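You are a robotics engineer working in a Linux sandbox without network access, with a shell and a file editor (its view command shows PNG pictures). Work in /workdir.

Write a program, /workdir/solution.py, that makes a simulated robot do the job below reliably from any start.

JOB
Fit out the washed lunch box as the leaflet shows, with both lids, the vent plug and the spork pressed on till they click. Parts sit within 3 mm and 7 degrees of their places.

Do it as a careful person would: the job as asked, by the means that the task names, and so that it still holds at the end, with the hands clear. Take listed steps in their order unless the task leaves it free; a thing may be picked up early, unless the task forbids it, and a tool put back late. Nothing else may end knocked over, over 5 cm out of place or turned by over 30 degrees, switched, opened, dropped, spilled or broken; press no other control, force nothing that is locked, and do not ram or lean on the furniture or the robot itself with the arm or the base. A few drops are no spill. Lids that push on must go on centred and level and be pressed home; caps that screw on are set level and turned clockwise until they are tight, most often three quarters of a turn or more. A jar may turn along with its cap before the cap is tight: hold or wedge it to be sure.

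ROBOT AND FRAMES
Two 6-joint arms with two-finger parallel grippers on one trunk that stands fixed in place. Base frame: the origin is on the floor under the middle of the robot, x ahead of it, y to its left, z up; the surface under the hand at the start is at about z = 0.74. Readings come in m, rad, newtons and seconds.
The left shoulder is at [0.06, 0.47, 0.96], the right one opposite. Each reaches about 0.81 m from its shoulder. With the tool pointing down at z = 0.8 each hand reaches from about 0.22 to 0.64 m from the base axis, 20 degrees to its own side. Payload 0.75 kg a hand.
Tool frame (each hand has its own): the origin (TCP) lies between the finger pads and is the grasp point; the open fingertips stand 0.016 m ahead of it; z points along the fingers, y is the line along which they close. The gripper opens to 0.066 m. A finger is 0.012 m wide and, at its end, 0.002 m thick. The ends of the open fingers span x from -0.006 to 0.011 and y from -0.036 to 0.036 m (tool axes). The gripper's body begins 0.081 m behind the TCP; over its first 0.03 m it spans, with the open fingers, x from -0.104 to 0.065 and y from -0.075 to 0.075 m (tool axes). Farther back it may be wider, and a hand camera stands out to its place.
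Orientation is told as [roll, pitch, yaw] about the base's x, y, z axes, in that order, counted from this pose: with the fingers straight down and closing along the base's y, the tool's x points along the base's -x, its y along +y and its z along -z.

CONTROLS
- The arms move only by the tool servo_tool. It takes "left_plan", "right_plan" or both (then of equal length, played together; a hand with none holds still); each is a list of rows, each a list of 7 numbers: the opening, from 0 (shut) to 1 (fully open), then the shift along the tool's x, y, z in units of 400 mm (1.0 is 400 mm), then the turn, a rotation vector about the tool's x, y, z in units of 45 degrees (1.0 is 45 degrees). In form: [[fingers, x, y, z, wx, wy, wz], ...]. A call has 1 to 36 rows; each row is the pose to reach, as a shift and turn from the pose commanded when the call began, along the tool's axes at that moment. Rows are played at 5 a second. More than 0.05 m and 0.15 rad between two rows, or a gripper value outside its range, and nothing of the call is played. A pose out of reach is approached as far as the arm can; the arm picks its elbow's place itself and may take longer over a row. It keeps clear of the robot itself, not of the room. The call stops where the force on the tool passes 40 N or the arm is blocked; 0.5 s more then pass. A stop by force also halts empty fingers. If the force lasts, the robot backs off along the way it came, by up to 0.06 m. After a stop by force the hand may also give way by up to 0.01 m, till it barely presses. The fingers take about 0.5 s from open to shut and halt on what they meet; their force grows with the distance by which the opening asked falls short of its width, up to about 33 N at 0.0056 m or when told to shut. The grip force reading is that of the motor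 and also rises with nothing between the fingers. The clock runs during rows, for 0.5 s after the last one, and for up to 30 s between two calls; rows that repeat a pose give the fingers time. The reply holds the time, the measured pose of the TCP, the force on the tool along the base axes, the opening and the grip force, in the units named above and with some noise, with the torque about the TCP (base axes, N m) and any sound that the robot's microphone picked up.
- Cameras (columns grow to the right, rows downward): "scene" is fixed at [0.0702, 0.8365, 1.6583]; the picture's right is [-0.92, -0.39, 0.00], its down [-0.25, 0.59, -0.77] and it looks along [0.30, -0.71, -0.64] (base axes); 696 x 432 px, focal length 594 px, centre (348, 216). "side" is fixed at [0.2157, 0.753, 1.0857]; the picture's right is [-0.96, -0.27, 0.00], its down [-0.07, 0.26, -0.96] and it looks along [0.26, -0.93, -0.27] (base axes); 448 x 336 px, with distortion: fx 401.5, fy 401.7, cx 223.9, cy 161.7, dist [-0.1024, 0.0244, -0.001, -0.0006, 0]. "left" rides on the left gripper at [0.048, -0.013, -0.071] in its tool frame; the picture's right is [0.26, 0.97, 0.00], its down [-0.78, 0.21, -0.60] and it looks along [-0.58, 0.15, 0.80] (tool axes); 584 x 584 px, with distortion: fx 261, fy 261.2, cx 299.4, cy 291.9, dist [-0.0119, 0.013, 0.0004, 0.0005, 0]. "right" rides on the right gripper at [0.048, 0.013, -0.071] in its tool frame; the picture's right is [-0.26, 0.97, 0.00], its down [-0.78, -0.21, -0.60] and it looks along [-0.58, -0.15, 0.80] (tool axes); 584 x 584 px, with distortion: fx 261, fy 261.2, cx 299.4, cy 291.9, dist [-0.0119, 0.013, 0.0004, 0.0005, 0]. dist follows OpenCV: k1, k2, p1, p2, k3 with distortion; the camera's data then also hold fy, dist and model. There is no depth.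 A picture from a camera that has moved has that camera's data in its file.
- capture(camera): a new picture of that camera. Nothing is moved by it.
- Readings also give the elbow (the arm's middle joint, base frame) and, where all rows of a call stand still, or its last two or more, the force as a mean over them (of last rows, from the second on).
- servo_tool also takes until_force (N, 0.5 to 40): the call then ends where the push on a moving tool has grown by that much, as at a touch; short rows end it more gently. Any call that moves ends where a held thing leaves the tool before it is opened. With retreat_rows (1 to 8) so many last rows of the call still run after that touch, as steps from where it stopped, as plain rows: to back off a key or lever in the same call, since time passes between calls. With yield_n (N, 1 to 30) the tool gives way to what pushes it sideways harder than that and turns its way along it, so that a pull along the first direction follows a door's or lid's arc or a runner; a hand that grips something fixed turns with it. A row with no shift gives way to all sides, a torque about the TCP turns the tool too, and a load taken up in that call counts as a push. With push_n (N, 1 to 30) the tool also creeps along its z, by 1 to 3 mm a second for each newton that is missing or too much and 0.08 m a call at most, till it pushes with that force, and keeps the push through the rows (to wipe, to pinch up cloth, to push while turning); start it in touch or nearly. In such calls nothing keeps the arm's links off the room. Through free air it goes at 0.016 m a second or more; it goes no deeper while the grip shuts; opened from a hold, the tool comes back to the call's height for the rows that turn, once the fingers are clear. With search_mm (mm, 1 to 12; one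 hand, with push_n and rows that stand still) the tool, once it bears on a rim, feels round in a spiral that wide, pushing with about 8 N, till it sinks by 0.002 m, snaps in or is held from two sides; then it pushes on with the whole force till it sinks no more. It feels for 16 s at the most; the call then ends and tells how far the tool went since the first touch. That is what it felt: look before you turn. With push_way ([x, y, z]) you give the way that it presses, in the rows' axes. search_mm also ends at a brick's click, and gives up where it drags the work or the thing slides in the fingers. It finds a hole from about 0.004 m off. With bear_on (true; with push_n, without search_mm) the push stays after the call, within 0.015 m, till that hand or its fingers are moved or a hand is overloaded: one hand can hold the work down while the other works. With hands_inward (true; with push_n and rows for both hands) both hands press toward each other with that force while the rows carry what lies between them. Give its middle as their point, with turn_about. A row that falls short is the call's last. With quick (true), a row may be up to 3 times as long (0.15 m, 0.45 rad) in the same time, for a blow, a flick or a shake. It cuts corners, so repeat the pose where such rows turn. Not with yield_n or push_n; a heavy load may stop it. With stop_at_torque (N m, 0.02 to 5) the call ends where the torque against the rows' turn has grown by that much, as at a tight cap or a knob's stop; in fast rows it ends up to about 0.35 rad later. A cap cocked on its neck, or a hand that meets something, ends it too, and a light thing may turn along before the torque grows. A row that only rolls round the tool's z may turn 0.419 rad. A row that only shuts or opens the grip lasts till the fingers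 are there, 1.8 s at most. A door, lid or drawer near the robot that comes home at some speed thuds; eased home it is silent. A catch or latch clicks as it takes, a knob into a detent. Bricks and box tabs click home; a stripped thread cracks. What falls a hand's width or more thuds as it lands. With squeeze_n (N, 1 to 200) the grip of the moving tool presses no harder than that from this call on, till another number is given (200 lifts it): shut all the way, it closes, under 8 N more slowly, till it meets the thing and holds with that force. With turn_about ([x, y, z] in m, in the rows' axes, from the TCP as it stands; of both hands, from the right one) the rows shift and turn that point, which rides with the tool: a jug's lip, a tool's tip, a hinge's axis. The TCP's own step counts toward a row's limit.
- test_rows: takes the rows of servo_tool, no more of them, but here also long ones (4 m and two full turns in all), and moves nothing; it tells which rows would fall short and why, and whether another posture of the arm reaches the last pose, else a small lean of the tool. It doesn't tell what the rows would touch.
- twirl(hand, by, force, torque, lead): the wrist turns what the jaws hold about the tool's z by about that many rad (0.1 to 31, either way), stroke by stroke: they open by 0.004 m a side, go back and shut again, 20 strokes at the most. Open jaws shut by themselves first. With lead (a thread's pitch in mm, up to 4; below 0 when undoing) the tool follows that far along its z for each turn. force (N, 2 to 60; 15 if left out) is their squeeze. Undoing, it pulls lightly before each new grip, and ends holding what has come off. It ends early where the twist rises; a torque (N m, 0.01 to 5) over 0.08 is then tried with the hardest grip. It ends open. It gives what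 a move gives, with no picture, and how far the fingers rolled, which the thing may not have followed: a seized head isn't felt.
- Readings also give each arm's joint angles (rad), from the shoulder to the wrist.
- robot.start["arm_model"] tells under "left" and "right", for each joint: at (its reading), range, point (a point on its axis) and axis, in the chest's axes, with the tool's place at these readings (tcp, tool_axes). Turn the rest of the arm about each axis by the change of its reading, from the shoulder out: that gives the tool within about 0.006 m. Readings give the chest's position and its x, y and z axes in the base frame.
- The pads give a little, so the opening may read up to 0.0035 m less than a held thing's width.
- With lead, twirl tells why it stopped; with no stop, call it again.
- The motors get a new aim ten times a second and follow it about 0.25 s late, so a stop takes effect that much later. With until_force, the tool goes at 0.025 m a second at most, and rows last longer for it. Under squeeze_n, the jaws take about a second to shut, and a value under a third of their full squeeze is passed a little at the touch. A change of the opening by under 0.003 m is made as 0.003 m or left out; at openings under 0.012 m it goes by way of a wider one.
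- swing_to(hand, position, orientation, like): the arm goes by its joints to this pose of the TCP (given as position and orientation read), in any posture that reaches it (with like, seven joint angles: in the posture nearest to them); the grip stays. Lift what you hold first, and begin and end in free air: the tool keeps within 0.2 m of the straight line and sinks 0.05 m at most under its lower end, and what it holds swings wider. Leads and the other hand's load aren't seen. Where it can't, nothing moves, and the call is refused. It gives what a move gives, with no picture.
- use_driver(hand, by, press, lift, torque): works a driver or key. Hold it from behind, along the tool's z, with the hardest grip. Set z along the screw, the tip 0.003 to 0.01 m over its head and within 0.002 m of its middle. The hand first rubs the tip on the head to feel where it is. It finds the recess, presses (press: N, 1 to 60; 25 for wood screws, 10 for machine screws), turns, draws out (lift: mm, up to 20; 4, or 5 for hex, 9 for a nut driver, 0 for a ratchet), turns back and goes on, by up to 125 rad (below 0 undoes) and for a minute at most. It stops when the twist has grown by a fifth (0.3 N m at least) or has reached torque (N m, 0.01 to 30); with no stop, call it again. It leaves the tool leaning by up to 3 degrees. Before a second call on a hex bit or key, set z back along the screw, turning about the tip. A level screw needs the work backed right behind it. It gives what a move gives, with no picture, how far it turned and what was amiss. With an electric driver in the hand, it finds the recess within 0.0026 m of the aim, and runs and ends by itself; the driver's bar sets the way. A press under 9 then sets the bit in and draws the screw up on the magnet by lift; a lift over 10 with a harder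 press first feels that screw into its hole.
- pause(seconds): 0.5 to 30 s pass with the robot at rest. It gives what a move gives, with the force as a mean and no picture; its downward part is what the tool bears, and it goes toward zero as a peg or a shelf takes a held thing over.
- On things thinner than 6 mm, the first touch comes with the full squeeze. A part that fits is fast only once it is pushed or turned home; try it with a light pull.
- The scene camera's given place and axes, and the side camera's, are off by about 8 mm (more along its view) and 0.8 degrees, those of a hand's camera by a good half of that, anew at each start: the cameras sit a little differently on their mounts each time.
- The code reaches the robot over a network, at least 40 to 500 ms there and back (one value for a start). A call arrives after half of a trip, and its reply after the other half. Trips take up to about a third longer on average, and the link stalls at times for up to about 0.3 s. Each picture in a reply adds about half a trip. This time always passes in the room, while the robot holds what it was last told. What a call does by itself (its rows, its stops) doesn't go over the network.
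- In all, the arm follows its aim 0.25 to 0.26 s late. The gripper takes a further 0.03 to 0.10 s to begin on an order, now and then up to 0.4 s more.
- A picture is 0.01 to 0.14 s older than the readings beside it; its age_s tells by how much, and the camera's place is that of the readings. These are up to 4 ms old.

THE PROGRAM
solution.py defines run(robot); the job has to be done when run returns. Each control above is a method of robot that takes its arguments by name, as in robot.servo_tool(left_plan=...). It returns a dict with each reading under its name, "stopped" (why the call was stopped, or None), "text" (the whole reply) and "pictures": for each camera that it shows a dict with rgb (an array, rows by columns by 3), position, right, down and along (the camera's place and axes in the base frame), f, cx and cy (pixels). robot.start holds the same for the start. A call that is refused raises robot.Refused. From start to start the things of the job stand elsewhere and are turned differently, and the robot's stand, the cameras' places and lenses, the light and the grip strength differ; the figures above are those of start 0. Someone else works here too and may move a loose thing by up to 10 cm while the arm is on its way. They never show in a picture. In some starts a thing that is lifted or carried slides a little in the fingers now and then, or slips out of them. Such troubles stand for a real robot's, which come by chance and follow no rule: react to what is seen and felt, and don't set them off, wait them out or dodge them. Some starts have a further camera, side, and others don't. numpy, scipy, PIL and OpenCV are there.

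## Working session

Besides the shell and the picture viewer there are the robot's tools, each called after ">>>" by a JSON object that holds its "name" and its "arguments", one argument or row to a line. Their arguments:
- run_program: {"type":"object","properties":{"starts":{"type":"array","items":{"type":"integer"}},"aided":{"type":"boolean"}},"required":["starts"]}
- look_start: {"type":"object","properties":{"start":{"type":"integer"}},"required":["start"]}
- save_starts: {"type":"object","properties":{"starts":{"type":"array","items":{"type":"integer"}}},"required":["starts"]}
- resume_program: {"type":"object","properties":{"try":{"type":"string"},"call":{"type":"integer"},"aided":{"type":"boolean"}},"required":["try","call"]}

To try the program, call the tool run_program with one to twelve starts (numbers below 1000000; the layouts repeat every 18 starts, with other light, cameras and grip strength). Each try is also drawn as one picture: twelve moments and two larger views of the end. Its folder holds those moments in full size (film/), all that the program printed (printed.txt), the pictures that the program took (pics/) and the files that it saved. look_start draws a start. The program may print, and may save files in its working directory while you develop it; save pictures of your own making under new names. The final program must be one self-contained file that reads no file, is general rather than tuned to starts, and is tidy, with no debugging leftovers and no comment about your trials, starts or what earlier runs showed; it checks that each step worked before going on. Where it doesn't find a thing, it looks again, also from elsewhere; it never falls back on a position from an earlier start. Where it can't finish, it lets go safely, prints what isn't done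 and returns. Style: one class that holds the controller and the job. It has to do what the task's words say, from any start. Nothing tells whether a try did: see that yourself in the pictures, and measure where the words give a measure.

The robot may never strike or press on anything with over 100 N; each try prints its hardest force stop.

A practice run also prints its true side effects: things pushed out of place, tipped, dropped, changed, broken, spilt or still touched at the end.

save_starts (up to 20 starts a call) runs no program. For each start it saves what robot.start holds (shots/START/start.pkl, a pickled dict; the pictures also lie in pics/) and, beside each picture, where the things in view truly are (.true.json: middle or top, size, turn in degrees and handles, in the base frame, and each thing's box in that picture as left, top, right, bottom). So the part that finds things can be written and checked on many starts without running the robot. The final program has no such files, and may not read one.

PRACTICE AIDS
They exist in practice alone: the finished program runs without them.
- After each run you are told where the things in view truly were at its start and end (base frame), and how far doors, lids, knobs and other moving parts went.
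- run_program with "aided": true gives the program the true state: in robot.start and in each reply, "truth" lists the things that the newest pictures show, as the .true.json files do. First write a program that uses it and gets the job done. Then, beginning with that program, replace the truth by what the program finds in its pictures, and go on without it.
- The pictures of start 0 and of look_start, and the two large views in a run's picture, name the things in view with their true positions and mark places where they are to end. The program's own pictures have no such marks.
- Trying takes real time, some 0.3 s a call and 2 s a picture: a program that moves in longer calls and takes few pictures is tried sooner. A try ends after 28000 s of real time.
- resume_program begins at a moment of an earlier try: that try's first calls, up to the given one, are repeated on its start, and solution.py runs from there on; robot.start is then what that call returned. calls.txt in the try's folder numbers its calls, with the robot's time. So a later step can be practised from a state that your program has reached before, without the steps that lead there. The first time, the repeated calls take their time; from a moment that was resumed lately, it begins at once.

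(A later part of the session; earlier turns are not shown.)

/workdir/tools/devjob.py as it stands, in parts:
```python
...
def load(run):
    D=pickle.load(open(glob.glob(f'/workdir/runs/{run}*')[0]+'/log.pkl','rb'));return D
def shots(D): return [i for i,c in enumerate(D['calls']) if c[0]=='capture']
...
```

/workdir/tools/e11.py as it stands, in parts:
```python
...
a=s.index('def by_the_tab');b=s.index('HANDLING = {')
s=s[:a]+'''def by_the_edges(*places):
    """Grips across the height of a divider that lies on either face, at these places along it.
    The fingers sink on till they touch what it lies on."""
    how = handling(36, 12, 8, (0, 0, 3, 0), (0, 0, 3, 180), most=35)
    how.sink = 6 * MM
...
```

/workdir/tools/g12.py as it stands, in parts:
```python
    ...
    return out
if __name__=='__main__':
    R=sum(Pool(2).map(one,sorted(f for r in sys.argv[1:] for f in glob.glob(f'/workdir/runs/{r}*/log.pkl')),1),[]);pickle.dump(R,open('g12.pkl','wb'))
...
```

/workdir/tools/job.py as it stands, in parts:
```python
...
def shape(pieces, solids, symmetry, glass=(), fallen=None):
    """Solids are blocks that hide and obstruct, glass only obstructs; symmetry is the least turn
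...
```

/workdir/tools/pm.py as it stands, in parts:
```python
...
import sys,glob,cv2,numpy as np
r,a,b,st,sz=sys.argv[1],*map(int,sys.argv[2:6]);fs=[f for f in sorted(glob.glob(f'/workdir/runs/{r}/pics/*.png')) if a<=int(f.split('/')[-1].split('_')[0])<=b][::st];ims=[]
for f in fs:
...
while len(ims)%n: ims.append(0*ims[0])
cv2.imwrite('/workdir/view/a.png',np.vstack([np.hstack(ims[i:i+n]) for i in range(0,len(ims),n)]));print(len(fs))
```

>>> {"name": "run_program", "arguments": {
  "starts": [121,122,123,124,125,126,127,128,129,130,131,132]
}}

```text
start 121: the program ran to its end; ended at 947 s after 636 calls; force stops 0; side effects: none; picture: runs/083_start121/film.png
truly, at the start (base frame, m): lunch box middle [0.527, -0.129, 0.77], turned -85.0 degrees; dressing pot middle [0.307, -0.156, 0.76], turned 178.0 degrees; long divider middle [0.451, 0.134, 0.774], turned -71.0 degrees; short divider middle [0.412, 0.12, 0.774], turned -71.0 degrees; ice pack middle [0.364, -0.024, 0.751], turned -110.0 degrees; dressing pot lid middle [0.606, 0.048, 0.746], turned -38.0 degrees; lunch box lid middle [0.638, -0.382, 0.757], turned 9.0 degrees; vent plug middle [0.339, -0.102, 0.75], turned -150.0 degrees; spork middle [0.408, -0.198, 0.757], turned -93.0 degrees; spork rest middle [0.408, -0.193, 0.746], turned -93.0 degrees; peg rack middle [0.433, 0.128, 0.755], turned -71.0 degrees
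truly, at the end (base frame, m): lunch box middle [0.367, -0.03, 0.77], turned -180.0 degrees; dressing pot middle [0.317, -0.001, 0.764], turned -154.0 degrees; long divider middle [0.356, -0.029, 0.768], turned -90.0 degrees; short divider middle [0.318, -0.03, 0.768], turned 1.0 degrees; ice pack middle [0.409, -0.029, 0.755], turned -180.0 degrees; dressing pot lid middle [0.317, -0.001, 0.782], turned -121.0 degrees; lunch box lid middle [0.367, -0.03, 0.811], turned -180.0 degrees; vent plug middle [0.367, -0.066, 0.814], turned -101.0 degrees; spork middle [0.366, 0.006, 0.81], turned -180.0 degrees; spork rest middle [0.408, -0.193, 0.746], turned -93.0 degrees; peg rack middle [0.433, 0.128, 0.755], turned -71.0 degrees
Setback: the ice pack does not line up with its place
The lunch box is fitted out.

start 122: the program ran to its end; ended at 637 s after 475 calls; force stops 0; side effects: none; picture: runs/083_start122/film.png
truly, at the start (base frame, m): lunch box middle [0.462, -0.1, 0.77], turned -16.0 degrees; dressing pot middle [0.478, 0.089, 0.76], turned 50.0 degrees; long divider middle [0.605, 0.164, 0.774], turned -79.0 degrees; short divider middle [0.565, 0.156, 0.774], turned -79.0 degrees; ice pack middle [0.401, 0.184, 0.751], turned -96.0 degrees; dressing pot lid middle [0.439, 0.275, 0.746], turned -173.0 degrees; lunch box lid middle [0.544, -0.324, 0.757], turned 38.0 degrees; vent plug middle [0.343, -0.406, 0.75], turned -113.0 degrees; spork middle [0.378, -0.29, 0.757], turned -107.0 degrees; spork rest middle [0.379, -0.285, 0.746], turned -107.0 degrees; peg rack middle [0.587, 0.16, 0.755], turned -79.0 degrees
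truly, at the end (base frame, m): lunch box middle [0.328, 0.03, 0.77], turned 91.0 degrees; dressing pot middle [0.356, 0.08, 0.764], turned 86.0 degrees; long divider middle [0.328, 0.041, 0.768], turned -179.0 degrees; short divider middle [0.327, 0.08, 0.768], turned -89.0 degrees; ice pack middle [0.329, -0.012, 0.755], turned -89.0 degrees; dressing pot lid middle [0.356, 0.08, 0.782], turned -158.0 degrees; lunch box lid middle [0.328, 0.03, 0.811], turned 91.0 degrees; vent plug middle [0.291, 0.03, 0.814], turned -37.0 degrees; spork middle [0.364, 0.031, 0.81], turned 91.0 degrees; juice jug middle [0.37, 0.556, 0.774], turned -90.0 degrees; spork rest middle [0.379, -0.285, 0.746], turned -107.0 degrees
The lunch box is fitted out.

start 123: the program ran to its end; ended at 893 s after 648 calls; force stops 0; side effects: none; picture: runs/083_start123/film.png
truly, at the start (base frame, m): lunch box middle [0.409, -0.071, 0.77], turned 153.0 degrees; dressing pot middle [0.335, 0.324, 0.76], turned 24.0 degrees; long divider middle [0.545, 0.168, 0.774], turned -65.0 degrees; short divider middle [0.507, 0.151, 0.774], turned -65.0 degrees; ice pack middle [0.297, 0.123, 0.751], turned 9.0 degrees; dressing pot lid middle [0.39, 0.14, 0.746], turned -150.0 degrees; lunch box lid middle [0.475, -0.352, 0.757], turned 96.0 degrees; vent plug middle [0.611, -0.097, 0.75], turned -93.0 degrees; spork middle [0.299, -0.267, 0.757], turned -92.0 degrees; spork rest middle [0.299, -0.262, 0.746], turned -92.0 degrees; peg rack middle [0.527, 0.16, 0.755], turned -65.0 degrees
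truly, at the end (base frame, m): lunch box middle [0.369, 0.007, 0.77], turned -165.0 degrees; dressing pot middle [0.314, 0.022, 0.764], turned -30.0 degrees; long divider middle [0.358, 0.004, 0.768], turned -75.0 degrees; short divider middle [0.321, -0.006, 0.768], turned 15.0 degrees; ice pack middle [0.41, 0.018, 0.755], turned 15.0 degrees; dressing pot lid middle [0.314, 0.022, 0.782], turned 176.0 degrees; lunch box lid middle [0.369, 0.007, 0.811], turned -165.0 degrees; vent plug middle [0.378, -0.028, 0.814], turned -86.0 degrees; spork middle [0.36, 0.041, 0.81], turned -165.0 degrees; juice jug middle [0.37, 0.557, 0.774], turned -90.0 degrees; dust cover middle [0.545, 0.575, 0.778], turned -90.0 degrees; spork rest middle [0.299, -0.262, 0.746], turned -92.0 degrees; peg rack middle [0.528, 0.16, 0.755], turned -65.0 degrees
Setback: the pot does not lie as expected
Setback: the plug does not sit in its place
The lunch box is fitted out.

start 124: the program ran to its end; ended at 1510 s after 904 calls; force stops 0; side effects: none; picture: runs/083_start124/film.png
truly, at the start (base frame, m): lunch box middle [0.534, -0.067, 0.77], turned 154.0 degrees; dressing pot middle [0.407, 0.131, 0.76], turned 169.0 degrees; long divider middle [0.576, 0.122, 0.774], turned -92.0 degrees; short divider middle [0.535, 0.124, 0.774], turned -92.0 degrees; ice pack middle [0.497, 0.307, 0.751], turned 86.0 degrees; dressing pot lid middle [0.365, 0.016, 0.746], turned -19.0 degrees; lunch box lid middle [0.628, -0.362, 0.757], turned -172.0 degrees; vent plug middle [0.561, -0.209, 0.75], turned -180.0 degrees; spork middle [0.337, -0.176, 0.757], turned -104.0 degrees; spork rest middle [0.338, -0.171, 0.746], turned -104.0 degrees; peg rack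 middle [0.557, 0.123, 0.755], turned -92.0 degrees
truly, at the end (base frame, m): lunch box middle [0.369, -0.011, 0.77], turned -164.0 degrees; dressing pot middle [0.314, 0.002, 0.764], turned 128.0 degrees; long divider middle [0.359, -0.015, 0.768], turned -74.0 degrees; short divider middle [0.322, -0.025, 0.768], turned 16.0 degrees; ice pack middle [0.492, 0.243, 0.761], turned 171.0 degrees; dressing pot lid middle [0.314, 0.002, 0.782], turned -45.0 degrees; lunch box lid middle [0.628, -0.362, 0.757], turned -172.0 degrees; vent plug middle [0.561, -0.209, 0.75], turned -180.0 degrees; spork middle [0.337, -0.176, 0.757], turned -104.0 degrees; juice jug middle [0.37, 0.556, 0.774], turned -90.0 degrees; dust cover middle [0.545, 0.575, 0.778], turned -90.0 degrees; spork rest middle [0.338, -0.171, 0.746], turned -104.0 degrees; juicer motor base middle [0.48, 0.775, 0.779], turned -90.0 degrees
Setback: the box does not lie as expected
Setback: the box slipped out of the fingers
Setback: the ice pack slipped out of the fingers
Setback: the ice pack is not to be found
Setback: the ice pack is not to be found
Setback: the ice pack is not to be found
Setback: the ice pack is not to be found
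Setback: the ice pack is not to be found
Setback: the ice pack is not to be found
Given up, too many setbacks. Not done: ice pack, lid, plug, spork

start 125: the program ran to its end; ended at 761 s after 594 calls; force stops 0; side effects: none; picture: runs/083_start125/film.png
truly, at the start (base frame, m): lunch box middle [0.55, -0.173, 0.77], turned 3.0 degrees; dressing pot middle [0.554, 0.025, 0.76], turned -167.0 degrees; long divider middle [0.558, 0.138, 0.774], turned -104.0 degrees; short divider middle [0.518, 0.148, 0.774], turned -104.0 degrees; ice pack middle [0.418, 0.218, 0.751], turned 13.0 degrees; dressing pot lid middle [0.397, 0.025, 0.746], turned 94.0 degrees; lunch box lid middle [0.636, -0.424, 0.757], turned 27.0 degrees; vent plug middle [0.432, -0.037, 0.75], turned -34.0 degrees; spork middle [0.356, -0.246, 0.757], turned -83.0 degrees; spork rest middle [0.356, -0.242, 0.746], turned -83.0 degrees; peg rack middle [0.539, 0.143, 0.755], turned -104.0 degrees
truly, at the end (base frame, m): lunch box middle [0.372, 0.045, 0.77], turned 91.0 degrees; dressing pot middle [0.4, 0.095, 0.764], turned 180.0 degrees; long divider middle [0.372, 0.057, 0.768], turned -179.0 degrees; short divider middle [0.371, 0.095, 0.768], turned -89.0 degrees; ice pack middle [0.373, 0.004, 0.755], turned -89.0 degrees; dressing pot lid middle [0.4, 0.095, 0.782], turned -163.0 degrees; lunch box lid middle [0.372, 0.045, 0.811], turned 91.0 degrees; vent plug middle [0.336, 0.045, 0.814], turned 4.0 degrees; spork middle [0.408, 0.046, 0.81], turned 91.0 degrees; juice jug middle [0.42, 0.506, 0.774], turned -90.0 degrees; dust cover middle [0.595, 0.525, 0.778], turned -90.0 degrees; spork rest middle [0.356, -0.242, 0.746], turned -83.0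 degrees
The lunch box is fitted out.

start 126: the program ran to its end; ended at 723 s after 541 calls; force stops 0; side effects: none; picture: runs/083_start126/film.png
truly, at the start (base frame, m): lunch box middle [0.516, -0.016, 0.77], turned 173.0 degrees; dressing pot middle [0.368, 0.209, 0.76], turned 2.0 degrees; long divider middle [0.586, 0.152, 0.774], turned -70.0 degrees; short divider middle [0.547, 0.138, 0.774], turned -70.0 degrees; ice pack middle [0.449, 0.242, 0.751], turned -24.0 degrees; dressing pot lid middle [0.331, 0.022, 0.746], turned 104.0 degrees; lunch box lid middle [0.523, -0.385, 0.757], turned 26.0 degrees; vent plug middle [0.507, -0.121, 0.75], turned -131.0 degrees; spork middle [0.313, -0.211, 0.757], turned -102.0 degrees; spork rest middle [0.314, -0.206, 0.746], turned -102.0 degrees; peg rack middle [0.568, 0.145, 0.755], turned -70.0 degrees
truly, at the end (base frame, m): lunch box middle [0.329, 0.021, 0.77], turned 90.0 degrees; dressing pot middle [0.358, 0.069, 0.764], turned 40.0 degrees; long divider middle [0.33, 0.032, 0.768], turned 180.0 degrees; short divider middle [0.33, 0.071, 0.768], turned -90.0 degrees; ice pack middle [0.33, -0.021, 0.755], turned 89.0 degrees; dressing pot lid middle [0.358, 0.069, 0.782], turned 153.0 degrees; lunch box lid middle [0.329, 0.021, 0.811], turned 90.0 degrees; vent plug middle [0.293, 0.021, 0.814], turned -80.0 degrees; spork middle [0.365, 0.021, 0.81], turned 89.0 degrees; juice jug middle [0.37, 0.557, 0.774], turned -90.0 degrees; dust cover middle [0.545, 0.575, 0.778], turned -90.0 degrees; spork rest middle [0.314, -0.206, 0.746], turned -102.0 degrees; juicer motor base middle [0.48, 0.775, 0.779], turned -90.0 degrees
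The lunch box is fitted out.

start 127: the program ran to its end; ended at 984 s after 628 calls; force stops 0; side effects: none; picture: runs/083_start127/film.png
truly, at the start (base frame, m): lunch box middle [0.531, -0.097, 0.77], turned -76.0 degrees; dressing pot middle [0.363, -0.132, 0.76], turned -135.0 degrees; long divider middle [0.57, 0.095, 0.774], turned -105.0 degrees; short divider middle [0.53, 0.105, 0.774], turned -105.0 degrees; ice pack middle [0.355, -0.043, 0.751], turned 121.0 degrees; dressing pot lid middle [0.527, 0.257, 0.746], turned 102.0 degrees; lunch box lid middle [0.518, -0.295, 0.757], turned -6.0 degrees; vent plug middle [0.454, 0.041, 0.75], turned -40.0 degrees; spork middle [0.344, -0.299, 0.757], turned -59.0 degrees; spork rest middle [0.341, -0.295, 0.746], turned -59.0 degrees; peg rack middle [0.551, 0.1, 0.755], turned -105.0 degrees; leaflet middle [0.764, -0.143, 0.873], turned -88.0 degrees
truly, at the end (base frame, m): lunch box middle [0.328, 0.011, 0.77], turned 91.0 degrees; dressing pot middle [0.356, 0.061, 0.764], turned -144.0 degrees; long divider middle [0.327, 0.022, 0.768], turned -179.0 degrees; short divider middle [0.326, 0.06, 0.768], turned -89.0 degrees; ice pack middle [0.329, -0.03, 0.755], turned -89.0 degrees; dressing pot lid middle [0.356, 0.061, 0.782], turned 107.0 degrees; lunch box lid middle [0.328, 0.011, 0.811], turned 91.0 degrees; vent plug middle [0.292, 0.011, 0.815], turned -87.0 degrees; spork middle [0.364, 0.012, 0.81], turned 91.0 degrees; juice jug middle [0.37, 0.506, 0.774], turned -90.0 degrees; dust cover middle [0.545, 0.525, 0.778], turned -90.0 degrees; spork rest middle [0.341, -0.295, 0.746], turned -59.0 degrees
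Setback: the ice pack slipped out of the fingers
The lunch box is fitted out.

start 128: the program ran to its end; ended at 728 s after 554 calls; force stops 0; side effects: none; picture: runs/083_start128/film.png
truly, at the start (base frame, m): lunch box middle [0.607, -0.106, 0.77], turned -121.0 degrees; dressing pot middle [0.376, -0.021, 0.76], turned -137.0 degrees; long divider middle [0.631, 0.086, 0.774], turned -87.0 degrees; short divider middle [0.59, 0.084, 0.774], turned -87.0 degrees; ice pack middle [0.574, 0.25, 0.751], turned -72.0 degrees; dressing pot lid middle [0.398, -0.104, 0.746], turned -46.0 degrees; lunch box lid middle [0.582, -0.369, 0.757], turned -178.0 degrees; vent plug middle [0.406, 0.086, 0.75], turned 156.0 degrees; spork middle [0.427, -0.27, 0.757], turned -71.0 degrees; spork rest middle [0.425, -0.265, 0.746], turned -71.0 degrees; peg rack middle [0.612, 0.085, 0.755], turned -87.0 degrees
truly, at the end (base frame, m): lunch box middle [0.408, -0.025, 0.77], turned 180.0 degrees; dressing pot middle [0.359, 0.005, 0.764], turned -169.0 degrees; long divider middle [0.397, -0.024, 0.768], turned -90.0 degrees; short divider middle [0.359, -0.024, 0.768], turned 0.0 degrees; ice pack middle [0.45, -0.025, 0.755], turned -180.0 degrees; dressing pot lid middle [0.359, 0.005, 0.782], turned -15.0 degrees; lunch box lid middle [0.408, -0.025, 0.811], turned 180.0 degrees; vent plug middle [0.408, -0.06, 0.815], turned 137.0 degrees; spork middle [0.408, 0.011, 0.81], turned -180.0 degrees; juice jug middle [0.42, 0.557, 0.774], turned -90.0 degrees; dust cover middle [0.595, 0.575, 0.778], turned -90.0 degrees; spork rest middle [0.425, -0.266, 0.746], turned -71.0 degrees
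The lunch box is fitted out.

start 129: the program ran to its end; ended at 1624 s after 955 calls; force stops 0; side effects: none; picture: runs/083_start129/film.png
truly, at the start (base frame, m): lunch box middle [0.454, -0.036, 0.77], turned -108.0 degrees; dressing pot middle [0.373, 0.369, 0.76], turned -39.0 degrees; long divider middle [0.552, 0.197, 0.774], turned -103.0 degrees; short divider middle [0.512, 0.206, 0.774], turned -103.0 degrees; ice pack middle [0.33, 0.14, 0.751], turned 114.0 degrees; dressing pot lid middle [0.605, 0.077, 0.746], turned -67.0 degrees; lunch box lid middle [0.557, -0.306, 0.757], turned -60.0 degrees; vent plug middle [0.621, -0.026, 0.75], turned 4.0 degrees; spork middle [0.319, -0.212, 0.757], turned -106.0 degrees; spork rest middle [0.32, -0.207, 0.746], turned -106.0 degrees; peg rack middle [0.533, 0.201, 0.755], turned -103.0 degrees
truly, at the end (base frame, m): lunch box middle [0.372, 0.029, 0.77], turned 16.0 degrees; dressing pot middle [0.427, 0.015, 0.764], turned -83.0 degrees; long divider middle [0.383, 0.033, 0.768], turned 106.0 degrees; short divider middle [0.42, 0.043, 0.768], turned 16.0 degrees; ice pack middle [0.332, 0.018, 0.755], turned -164.0 degrees; dressing pot lid middle [0.427, 0.015, 0.782], turned -52.0 degrees; lunch box lid middle [0.372, 0.029, 0.811], turned 16.0 degrees; vent plug middle [0.496, 0.007, 0.75], turned 31.0 degrees; spork middle [0.319, -0.212, 0.757], turned -106.0 degrees; juice jug middle [0.37, 0.556, 0.774], turned -90.0 degrees; dust cover middle [0.545, 0.575, 0.778], turned -90.0 degrees; spork rest middle [0.32, -0.207, 0.746], turned -106.0 degrees; juicer motor base middle [0.48, 0.775, 0.779], turned -90.0 degrees; peg rack middle [0.533, 0.201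, 0.755], turned -103.0 degrees
Setback: the ice pack slipped out of the fingers
Setback: the plug does not lie as expected
Setback: the plug is not to be found
Setback: the plug is not to be found
Setback: the plug is not to be found
Setback: the plug is not to be found
Setback: the plug is not to be found
Setback: the plug is not to be found
Given up, too many setbacks. Not done: plug, spork

start 130: the program ran to its end; ended at 706 s after 486 calls; force stops 0; side effects: none; picture: runs/083_start130/film.png
truly, at the start (base frame, m): lunch box middle [0.463, -0.058, 0.77], turned -36.0 degrees; dressing pot middle [0.452, 0.288, 0.76], turned -3.0 degrees; long divider middle [0.556, 0.185, 0.774], turned -83.0 degrees; short divider middle [0.516, 0.18, 0.774], turned -83.0 degrees; ice pack middle [0.316, 0.262, 0.751], turned 156.0 degrees; dressing pot lid middle [0.359, 0.153, 0.746], turned 75.0 degrees; lunch box lid middle [0.644, -0.345, 0.757], turned 79.0 degrees; vent plug middle [0.293, -0.068, 0.75], turned -57.0 degrees; spork middle [0.43, -0.305, 0.757], turned -65.0 degrees; spork rest middle [0.428, -0.3, 0.746], turned -65.0 degrees; peg rack middle [0.537, 0.183, 0.755], turned -83.0 degrees
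truly, at the end (base frame, m): lunch box middle [0.358, 0.028, 0.77], turned 1.0 degrees; dressing pot middle [0.407, 0.0, 0.764], turned -47.0 degrees; long divider middle [0.369, 0.029, 0.768], turned 91.0 degrees; short divider middle [0.408, 0.029, 0.768], turned 1.0 degrees; ice pack middle [0.316, 0.027, 0.755], turned 1.0 degrees; dressing pot lid middle [0.407, 0.0, 0.782], turned 44.0 degrees; lunch box lid middle [0.358, 0.028, 0.811], turned 1.0 degrees; vent plug middle [0.357, 0.065, 0.814], turned -57.0 degrees; spork middle [0.358, -0.008, 0.81], turned 1.0 degrees; juice jug middle [0.37, 0.556, 0.774], turned -90.0 degrees; dust cover middle [0.545, 0.575, 0.778], turned -90.0 degrees; spork rest middle [0.428, -0.3, 0.746], turned -65.0 degrees; peg rack middle [0.537, 0.183, 0.755], turned -83.0 degrees
Setback: the box does not lie as expected
The lunch box is fitted out.

start 131: the program ran to its end; ended at 761 s after 536 calls; force stops 0; side effects: none; picture: runs/083_start131/film.png
truly, at the start (base frame, m): lunch box middle [0.506, -0.043, 0.77], turned -94.0 degrees; dressing pot middle [0.424, 0.132, 0.76], turned 146.0 degrees; long divider middle [0.531, 0.154, 0.774], turned -89.0 degrees; short divider middle [0.49, 0.154, 0.774], turned -89.0 degrees; ice pack middle [0.521, 0.329, 0.751], turned -55.0 degrees; dressing pot lid middle [0.355, -0.103, 0.746], turned 53.0 degrees; lunch box lid middle [0.503, -0.267, 0.757], turned -102.0 degrees; vent plug middle [0.406, 0.023, 0.75], turned -69.0 degrees; spork middle [0.363, -0.227, 0.757], turned -72.0 degrees; spork rest middle [0.361, -0.222, 0.746], turned -72.0 degrees; peg rack middle [0.512, 0.154, 0.755], turned -89.0 degrees
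truly, at the end (base frame, m): lunch box middle [0.358, 0.03, 0.77], turned 0.0 degrees; dressing pot middle [0.407, 0.001, 0.764], turned 113.0 degrees; long divider middle [0.369, 0.03, 0.768], turned 90.0 degrees; short divider middle [0.407, 0.03, 0.768], turned 0.0 degrees; ice pack middle [0.316, 0.029, 0.755], turned -180.0 degrees; dressing pot lid middle [0.407, 0.001, 0.782], turned 78.0 degrees; lunch box lid middle [0.358, 0.03, 0.811], turned 0.0 degrees; vent plug middle [0.357, 0.066, 0.814], turned -103.0 degrees; spork middle [0.358, -0.006, 0.81], turned 1.0 degrees; juice jug middle [0.37, 0.556, 0.774], turned -90.0 degrees; dust cover middle [0.545, 0.575, 0.778], turned -90.0 degrees; spork rest middle [0.361, -0.222, 0.746], turned -72.0 degrees; juicer motor base middle [0.48, 0.775, 0.779], turned -90.0 degrees; peg rack middle [0.509, 0.154, 0.755], turned -90.0 degrees
The lunch box is fitted out.

start 132: the program ran to its end; ended at 798 s after 545 calls; force stops 0; side effects: none; picture: runs/083_start132/film.png
truly, at the start (base frame, m): lunch box middle [0.543, -0.138, 0.77], turned -93.0 degrees; dressing pot middle [0.378, -0.136, 0.76], turned -16.0 degrees; long divider middle [0.471, 0.063, 0.774], turned -77.0 degrees; short divider middle [0.431, 0.054, 0.774], turned -77.0 degrees; ice pack middle [0.499, 0.191, 0.751], turned -76.0 degrees; dressing pot lid middle [0.34, 0.125, 0.746], turned 79.0 degrees; lunch box lid middle [0.503, -0.37, 0.757], turned -64.0 degrees; vent plug middle [0.278, -0.292, 0.75], turned -103.0 degrees; spork middle [0.364, -0.382, 0.757], turned -94.0 degrees; peg rack middle [0.452, 0.058, 0.755], turned -77.0 degrees; spork rest middle [0.364, -0.377, 0.746], turned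 -94.0 degrees
truly, at the end (base frame, m): lunch box middle [0.332, -0.018, 0.77], turned 90.0 degrees; dressing pot middle [0.361, 0.031, 0.764], turned 148.0 degrees; long divider middle [0.331, -0.007, 0.768], turned -180.0 degrees; short divider middle [0.332, 0.033, 0.768], turned -90.0 degrees; ice pack middle [0.331, -0.059, 0.755], turned -90.0 degrees; dressing pot lid middle [0.361, 0.031, 0.782], turned 148.0 degrees; lunch box lid middle [0.332, -0.018, 0.811], turned 90.0 degrees; vent plug middle [0.296, -0.017, 0.814], turned -27.0 degrees; spork middle [0.368, -0.018, 0.81], turned 90.0 degrees; juice jug middle [0.37, 0.456, 0.774], turned -90.0 degrees; spork rest middle [0.364, -0.377, 0.746], turned -94.0 degrees; dust cover middle [0.545, 0.475, 0.778], turned -90.0 degrees; juicer motor base middle [0.48, 0.675, 0.779], turned -90.0 degrees; drive spindle middle [0.365, 0.83, 0.788], turned -90.0 degrees; spindle holder middle [0.365, 0.83, 0.75], turned -90.0 degrees
Setback: the lid does not lie as expected
The lunch box is fitted out.
```

```bash
cd /workdir; ls runs/083_start129 runs/083_start129/film; ls runs/083_start129/pics | wc -l; ls runs/083_start129/pics | tail -3; sed -n 1,3p runs/083_start129/calls.txt; grep -n "left the tool\|snap\|thud\|stopped" runs/083_start129/calls.txt runs/083_start124/calls.txt | cut -c1-220
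```

```text
runs/083_start129:
calls.txt
film
film.png
pics
printed.txt
solution.py

runs/083_start129/film:
00_0s.png
01_40s.png
02_121s.png
03_174s.png
04_274s.png
05_381s.png
06_582s.png
07_799s.png
08_986s.png
09_1151s.png
10_1423s.png
11_1624s.png
576
997_left.png
999_left.json
999_left.png
1 3.3 s servo_tool
2 4.3 s swing_to
3 5.5 s servo_tool
```

View /workdir/runs/083_start129/film.png

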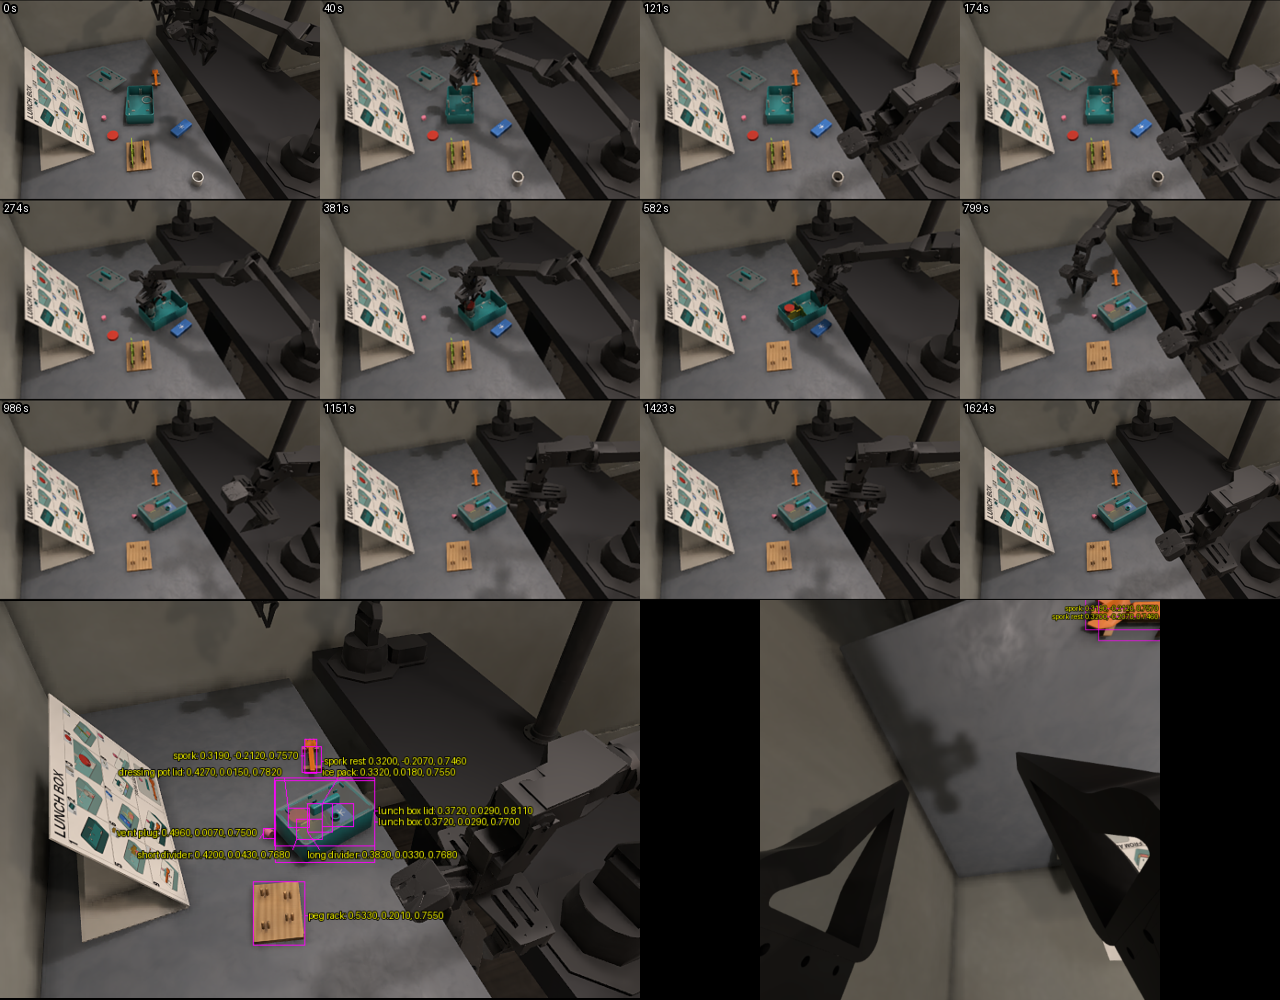

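```bash
cd /workdir/runs/083_start129; awk '$2>690 && $2<900' calls.txt | awk '{printf "%s:%s:%s ",$1,$2,$4}'; echo; ls pics | grep png | sort -n | awk -F_ '$1>640' | head -60 | tr '\n' ' '; cat pics/999_left.json
```

```text
447:690.8:servo_tool 448:692.0:servo_tool 449:693.1:servo_tool 450:693.4:capture 451:695.0:servo_tool 452:696.1:servo_tool 453:697.4:servo_tool 454:698.5:servo_tool 455:698.8:capture 456:702.9:servo_tool 457:704.1:servo_tool 458:705.2:servo_tool 459:706.4:servo_tool 460:707.6:servo_tool 461:708.8:servo_tool 462:710.0:servo_tool 463:711.2:servo_tool 464:712.6:servo_tool 465:713.8:servo_tool 466:714.9:servo_tool 467:716.9:servo_tool 468:719.3:servo_tool 469:719.5:capture 470:723.3:servo_tool 471:723.5:capture 472:726.0:servo_tool 473:727.3:servo_tool 474:729.1:servo_tool 475:729.4:capture 476:731.0:servo_tool 477:732.3:servo_tool 478:733.5:servo_tool 479:734.6:servo_tool 480:735.8:servo_tool 481:737.0:servo_tool 482:738.2:servo_tool 483:739.5:servo_tool 484:741.3:servo_tool 485:741.6:capture 486:744.1:servo_tool 487:744.4:capture 488:746.1:servo_tool 489:747.5:servo_tool 490:748.9:servo_tool 491:750.3:servo_tool 492:751.7:servo_tool 493:753.3:servo_tool 494:754.6:servo_tool 495:756.0:servo_tool 496:757.4:servo_tool 497:758.8:servo_tool 498:760.0:servo_tool 499:761.1:servo_tool 500:762.3:servo_tool 501:763.5:servo_tool 502:764.7:servo_tool 503:766.1:servo_tool 504:768.1:servo_tool 505:771.8:servo_tool 506:772.0:capture 507:774.0:servo_tool 508:774.2:capture 509:777.0:servo_tool 510:777.2:capture 511:781.2:servo_tool 512:781.4:capture 513:787.9:servo_tool 514:788.1:capture 515:790.2:servo_tool 516:791.6:servo_tool 517:793.4:servo_tool 518:793.6:capture 519:795.3:servo_tool 520:796.7:servo_tool 521:798.6:servo_tool 522:802.6:servo_tool 523:806.8:servo_tool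 524:807.0:capture 525:811.7:servo_tool 526:815.1:servo_tool 527:815.3:capture 528:818.9:servo_tool 529:823.0:servo_tool 530:823.3:capture 531:825.6:servo_tool 532:825.9:capture 533:830.6:servo_tool 534:835.4:servo_tool 535:835.8:capture 536:842.5:servo_tool 537:842.8:capture 538:846.3:servo_tool 539:848.1:servo_tool 540:848.3:capture 541:850.6:servo_tool 542:850.9:capture 543:853.2:servo_tool 544:853.5:capture 545:855.6:servo_tool 546:855.9:capture 547:859.3:servo_tool 548:861.1:servo_tool 549:861.4:capture 550:863.7:servo_tool 551:863.9:capture 552:866.3:servo_tool 553:866.5:capture 554:868.7:servo_tool 555:868.9:capture 556:872.2:servo_tool 557:876.4:servo_tool 558:876.7:capture 559:879.0:servo_tool 560:879.3:capture 561:881.6:servo_tool 562:881.9:capture 563:883.8:servo_tool 564:884.1:capture 565:888.6:servo_tool 566:892.8:servo_tool 567:893.0:capture 568:895.4:servo_tool 569:895.6:capture 570:898.0:servo_tool 571:898.2:capture 
641_right.png 647_left.png 650_right.png 653_left.png 655_left.png 658_right.png 660_right.png 664_left.png 666_left.png 668_left.png 670_left.png 673_right.png 675_right.png 677_right.png 679_right.png 682_left.png 684_left.png 686_left.png 688_left.png 691_right.png 693_right.png 695_right.png 698_right.png 701_left.png 703_left.png 705_left.png 707_left.png 710_right.png 712_right.png 714_right.png 716_right.png 721_left.png 724_right.png 728_left.png 730_left.png 733_right.png 735_right.png 738_left.png 740_left.png 742_left.png 744_left.png 747_right.png 749_right.png 751_right.png 753_right.png 757_left.png 759_left.png 761_left.png 763_left.png 766_right.png 768_right.png 770_right.png 772_right.png 775_left.png 777_left.png 779_left.png 781_left.png 784_right.png 786_right.png 788_right.png {"position": [0.3833, 0.3155, 1.0675], "right":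 [-0.8235, -0.4299, -0.3702], "down": [-0.5344, 0.8067, 0.2522], "along": [0.1901, 0.4055, -0.8941], "f": 261.0, "cx": 299.4, "cy": 291.9, "fy": 261.2, "dist": [-0.0119, 0.013, 0.0004, 0.0005, 0], "model": "radial", "age_s": 0.042}
```

```bash
cd /workdir/tools; cat > pics.py <<'E'
"""python pics.py RUN scale call... : pictures of a clean run by call number"""
import sys,glob,cv2,numpy as np,os
def table(run):
    d=glob.glob(f'/workdir/runs/{run}*')[0]
    calls=[l.split() for l in open(d+'/calls.txt')]
    caps=[int(c[0]) for c in calls if c[3]=='capture']
    pics=sorted(glob.glob(d+'/pics/*.png'),key=lambda p:(int(os.path.basename(p).split('_')[0]),p))
    pics=[p for p in pics if int(os.path.basename(p).split('_')[0])>0]
    assert len(caps)==len(pics),(len(caps),len(pics))
    return dict(zip(caps,pics))
if __name__=='__main__':
    T=table(sys.argv[1]);s=float(sys.argv[2]);ims=[]
    for c in sys.argv[3:]:
        im=cv2.resize(cv2.imread(T[int(c)]),None,fx=s,fy=s,interpolation=cv2.INTER_AREA)
        cv2.putText(im,c+os.path.basename(T[int(c)]).split('_')[1][0],(3,14),0,.5,(0,255,255),1);ims.append(im)
    n=max(1,1400//ims[0].shape[1]);ims+=[ims[0]*0]*(-len(ims)%n if len(ims)>n else 0)
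    cv2.imwrite('/workdir/view/a.png',np.vstack([np.hstack(ims[i:i+n]) for i in range(0,len(ims),n)]))
E
python pics.py 083_start129 0.55 510 512 514 518 524 527 530 532 535 537 540 542
```

```text
(no output)
```

View /workdir/view/a.png

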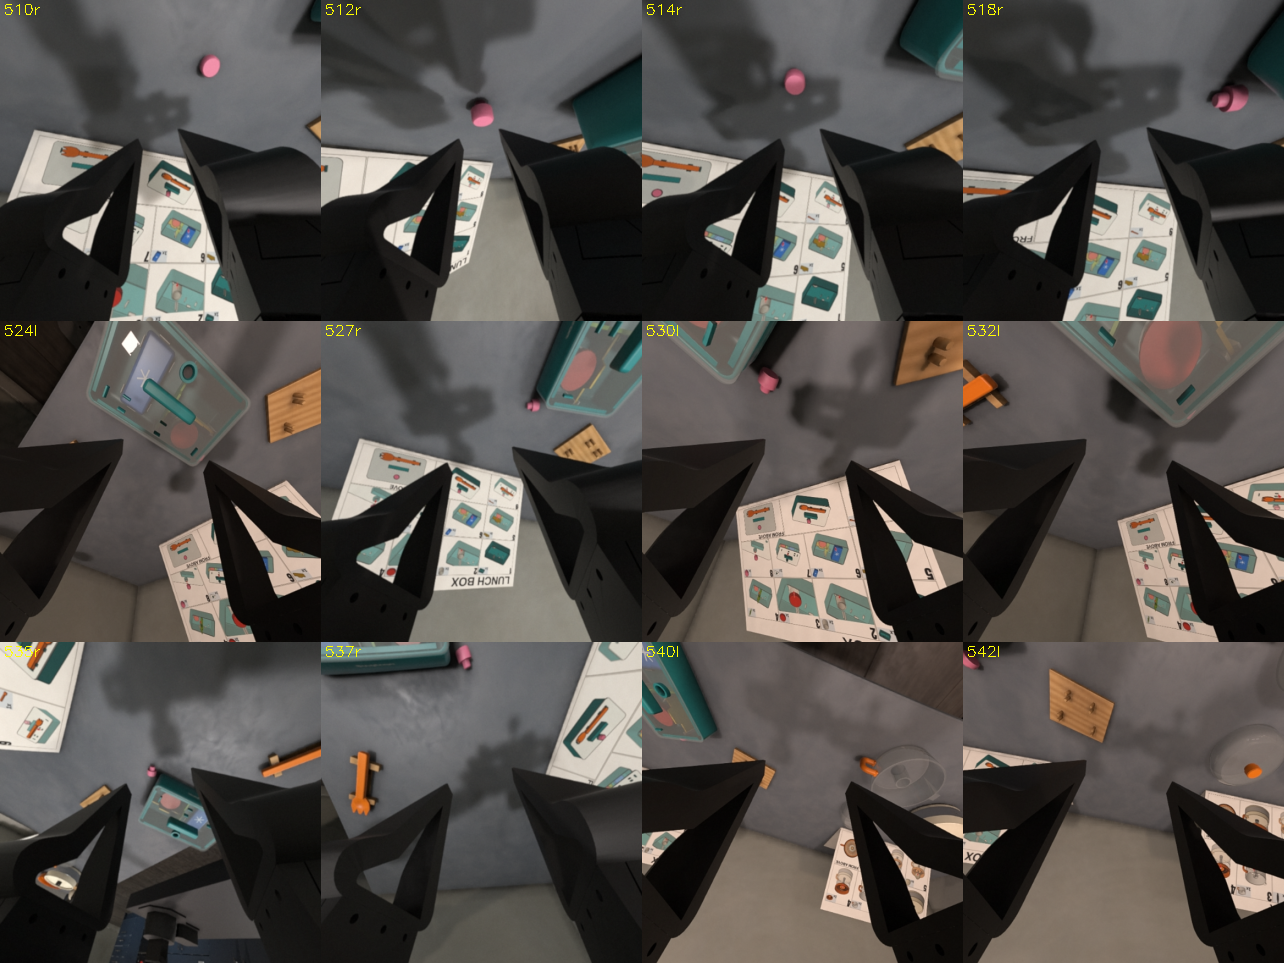

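View /workdir/runs/083_start124/film.png

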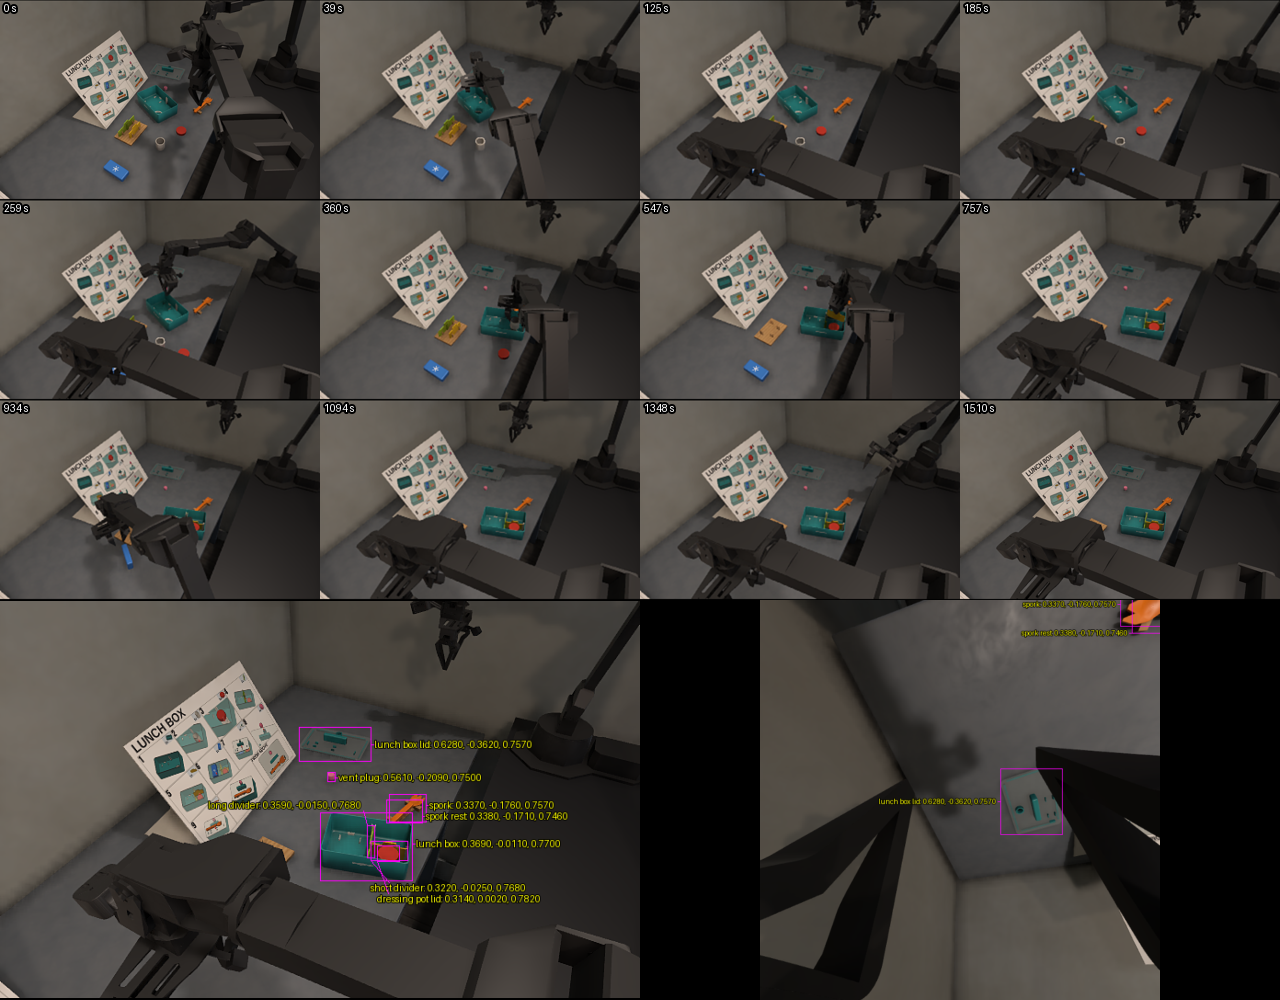

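```bash
cd /workdir/runs/083_start124; awk '$4=="capture" && $2>560 && $2<800 {printf "%s:%s ",$1,$2}' calls.txt; awk '$4=="swing_to" {printf "S%s:%s ",$1,$2}' calls.txt
```

```text
399:580.1 401:584.3 405:589.5 414:599.5 422:615.2 425:623.2 427:625.3 429:629.4 431:633.6 433:638.3 435:643.4 437:645.6 439:648.1 441:650.2 443:653.5 446:658.7 448:661.1 450:663.4 453:670.1 456:676.7 459:683.3 461:687.4 463:689.9 465:692.3 467:694.3 470:702.9 472:705.3 474:707.7 476:709.6 479:717.3 481:722.6 483:725.0 485:727.5 487:729.6 490:738.0 492:740.3 494:742.6 496:744.7 500:752.4 503:760.2 505:762.3 507:766.4 509:773.2 511:778.1 513:780.5 515:782.9 517:785.2 519:788.4 522:793.5 524:795.8 526:798.1 S2:4.2 S5:8.7 S152:283.0 S189:335.1 S419:609.9 S421:615.0 
```

```bash
cd /workdir/tools; python pics.py 083_start124 0.55 405 414 422 425 427 429 431 433 435 437 439 441
```

```text
(no output)
```

View /workdir/view/a.png

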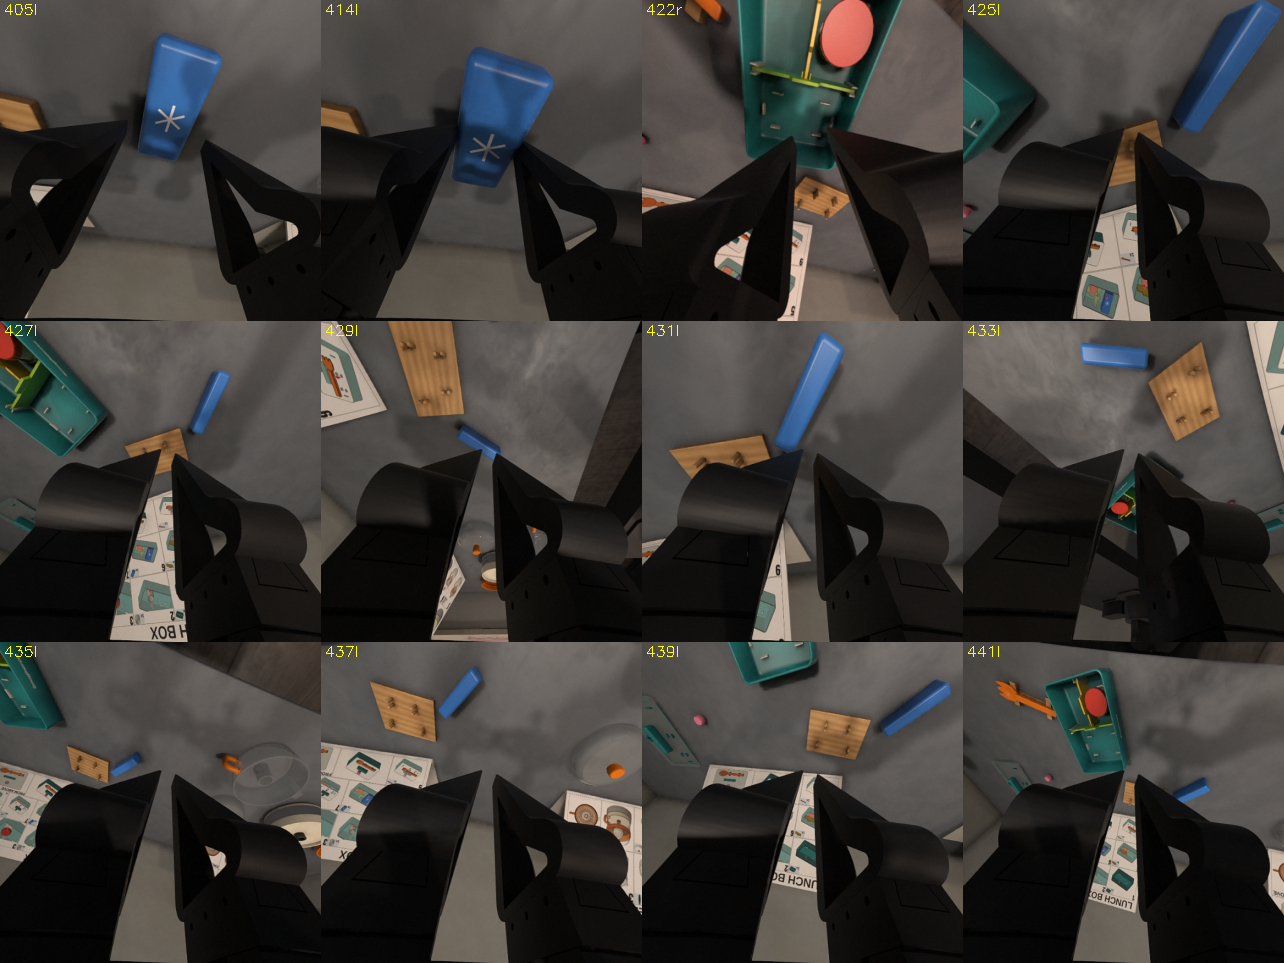

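```bash
cd /workdir/runs; for r in 043 045 047 058 076 077 079 081 082 083; do for d in ${r}_*; do cat $d/printed.txt | grep "Setback\|Given" | uniq; done; done | sed 's/Setback: //' | cut -c1-80 | sort | uniq -c | sort -rn; ls -d 043_* 045_* 047_* 058_* 076_* 077_* 079_* 081_* 082_* 083_* | wc -l; cat ../tools/stub_drop.py; sed -n 80,200p ../tools/devjob.py
```

```text
      7 the ice pack slipped out of the fingers
      7 the box slipped out of the fingers
      7 the box does not lie as expected
      6 the lid slipped out of the fingers
      5 the box is not where it was
      4 the pot lid does not lie as expected
      4 the ice pack does not lie as expected
      3 the lid does not lie as expected
      3 Given up, too many setbacks. Not done: ice pack, lid, plug, spork
      2 the spork does not go into its place
      2 the pot lid slipped out of the fingers
      2 the pot lid does not go into its place
      2 the plug is not to be found
      2 the plug does not sit in its place
      2 the plug does not lie as expected
      2 the lid is not where it was
      2 the left arm was held up on its way
      2 Given up, too many setbacks. Not done: plug, spork
      1 there is no way to move the ice pack
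      1 the spork slipped out of the fingers
      1 the pot slipped out of the fingers
      1 the pot lid lies askew in the fingers
      1 the pot lid is out of reach
      1 the pot does not line up with its place
      1 the pot does not lie as expected
      1 the pot does not go into its place
      1 the plug slipped out of the fingers
      1 the lid lies askew in the fingers
      1 the lid does not sit in its place
      1 the ice pack is not to be found
      1 the ice pack does not line up with its place
      1 the fingers do not get down beside the pot
      1 the fingers do not get down beside the long divider
      1 the fingers did not close on the pot lid
      1 the box is not to be found
      1 Given up, the plug is not to be found. Not done: plug, spork
112
import sys; sys.path.insert(0,'/workdir/tools')
from devjob import *
def body(J,T):
    J.survey();J.persist(J.arrange);mark(J,T,'arrange')
    rng=np.random.default_rng(int(abs(T.start['left_position'][0])*1e6))
    for n in ('pot','pot lid','spork','ice pack','plug'):
        for rep in range(3 if n in('pot','pot lid','spork') else 1):
            try:
                J.locate(n)
                plan=J.plan(n,raised(J.where[n],0),LIFT,J.picks(n))
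                if not plan: print('no plan',n);break
                J.pick(n,plan);src=J.arms[plan.hand].source
                tgt=raised(J.seat_pose(n,J.where['box']),.06) if rep==0 else raised(frame(position=np.r_[rng.uniform(-.06,.0),np.sign(src[1,3])*rng.uniform(-.05,.15),0])@src,.06)
                drop_in_carry(J,plan.hand,tgt@plan.turn,int(rng.integers(4,7)))
            except RuntimeError as e: print('Setback',e)
            J.let_go();J.look_at(plan.hand,J.where[n][:3,3],.3)
            print('FELL',n,tinfo(T,n),(inv(T.true('box'))@T.true(n))[:2,3]/MM)
            if tinfo(T,n)['tilt']>20: break
        mark(J,T,'dropped '+n)
def run(robot): full(robot,None,body)
        mark(s,T,label)
def find_mark(robot,*runs):
    for f in sorted(f for r in runs for f in glob.glob(f'/workdir/runs/{r}*/marks.pkl')):
        for k,m in pickle.load(open(f,'rb'))['marks'].items():
            r=pickle.loads(m['state']).get('reading')
            if r and np.allclose(r['left_position']+r['right_position'],list(robot.start['left_position'])+list(robot.start['right_position']),atol=1e-3): return f.split('/')[-2],k
    raise SystemExit('no mark')
def full(robot,resume=None,body=None):
    import contextlib
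    def rest(J,T):
        if not resume: return J.run()
        J.survey=lambda:None
        if resume[2:]!=('arrange',): J.arrange0=J.arrange
        first=J.persist
        def persist(step,*a):
            if step.__name__=='arrange' and resume[2:]!=('arrange',): return
            if a and a[0] in J.fitted and (not SEATS[a[0]].clicks or a[0] in J.clicked): return
            return first(step,*a)
        J.persist=persist;J.run()
    with open('full.txt','w',buffering=1) as f, contextlib.redirect_stdout(f): devrun(robot,body or rest,DevJob,resume and resume[:2])
    print(''.join(l for l in open('full.txt') if l.startswith(('Setback','Given','The lunch','Trace')))[-400:])
def drop_in_carry(J,hand,target,row):
    """practice: let go in mid carry"""
    arm=J.arms[hand];name=arm.held;play=J.play
    def cut(h,path,opening=None,**o):
        if h!=hand or len(path)<4: return play(h,path,opening,**o)
        k=min(row if row>=1 else int(row*len(path)),len(path)-1);batch=np.array(path[:k+2]);w=J.reading[h+'_width']
        rows=[[0 if i<k-1 else min((w+.012)/FULL_OPENING,1),*(step_of(s)/ROW_UNITS).tolist()] for i,s in enumerate(inv(tool_pose(h,arm.aim))@tool_pose(h,batch))]
        J.reading=J.robot.servo_tool(**{h+'_plan':rows+rows[-1:]*2});arm.aim=batch[-1];arm.goal=J.tool(h);J.play=play
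        J.set_opening(h,0);print('DROPPED',name,'row',k,'of',len(path));raise RuntimeError('dropped on purpose')
    J.play=cut
    try: LunchBoxJob.carry(J,hand,target)
    finally: del J.play
def tinfo(T,name):
    t=next(t for t in T.truth.values() if t['name']==TN.get(name,name));return {k:v for k,v in t.items() if k not in('name','box','size')}
```

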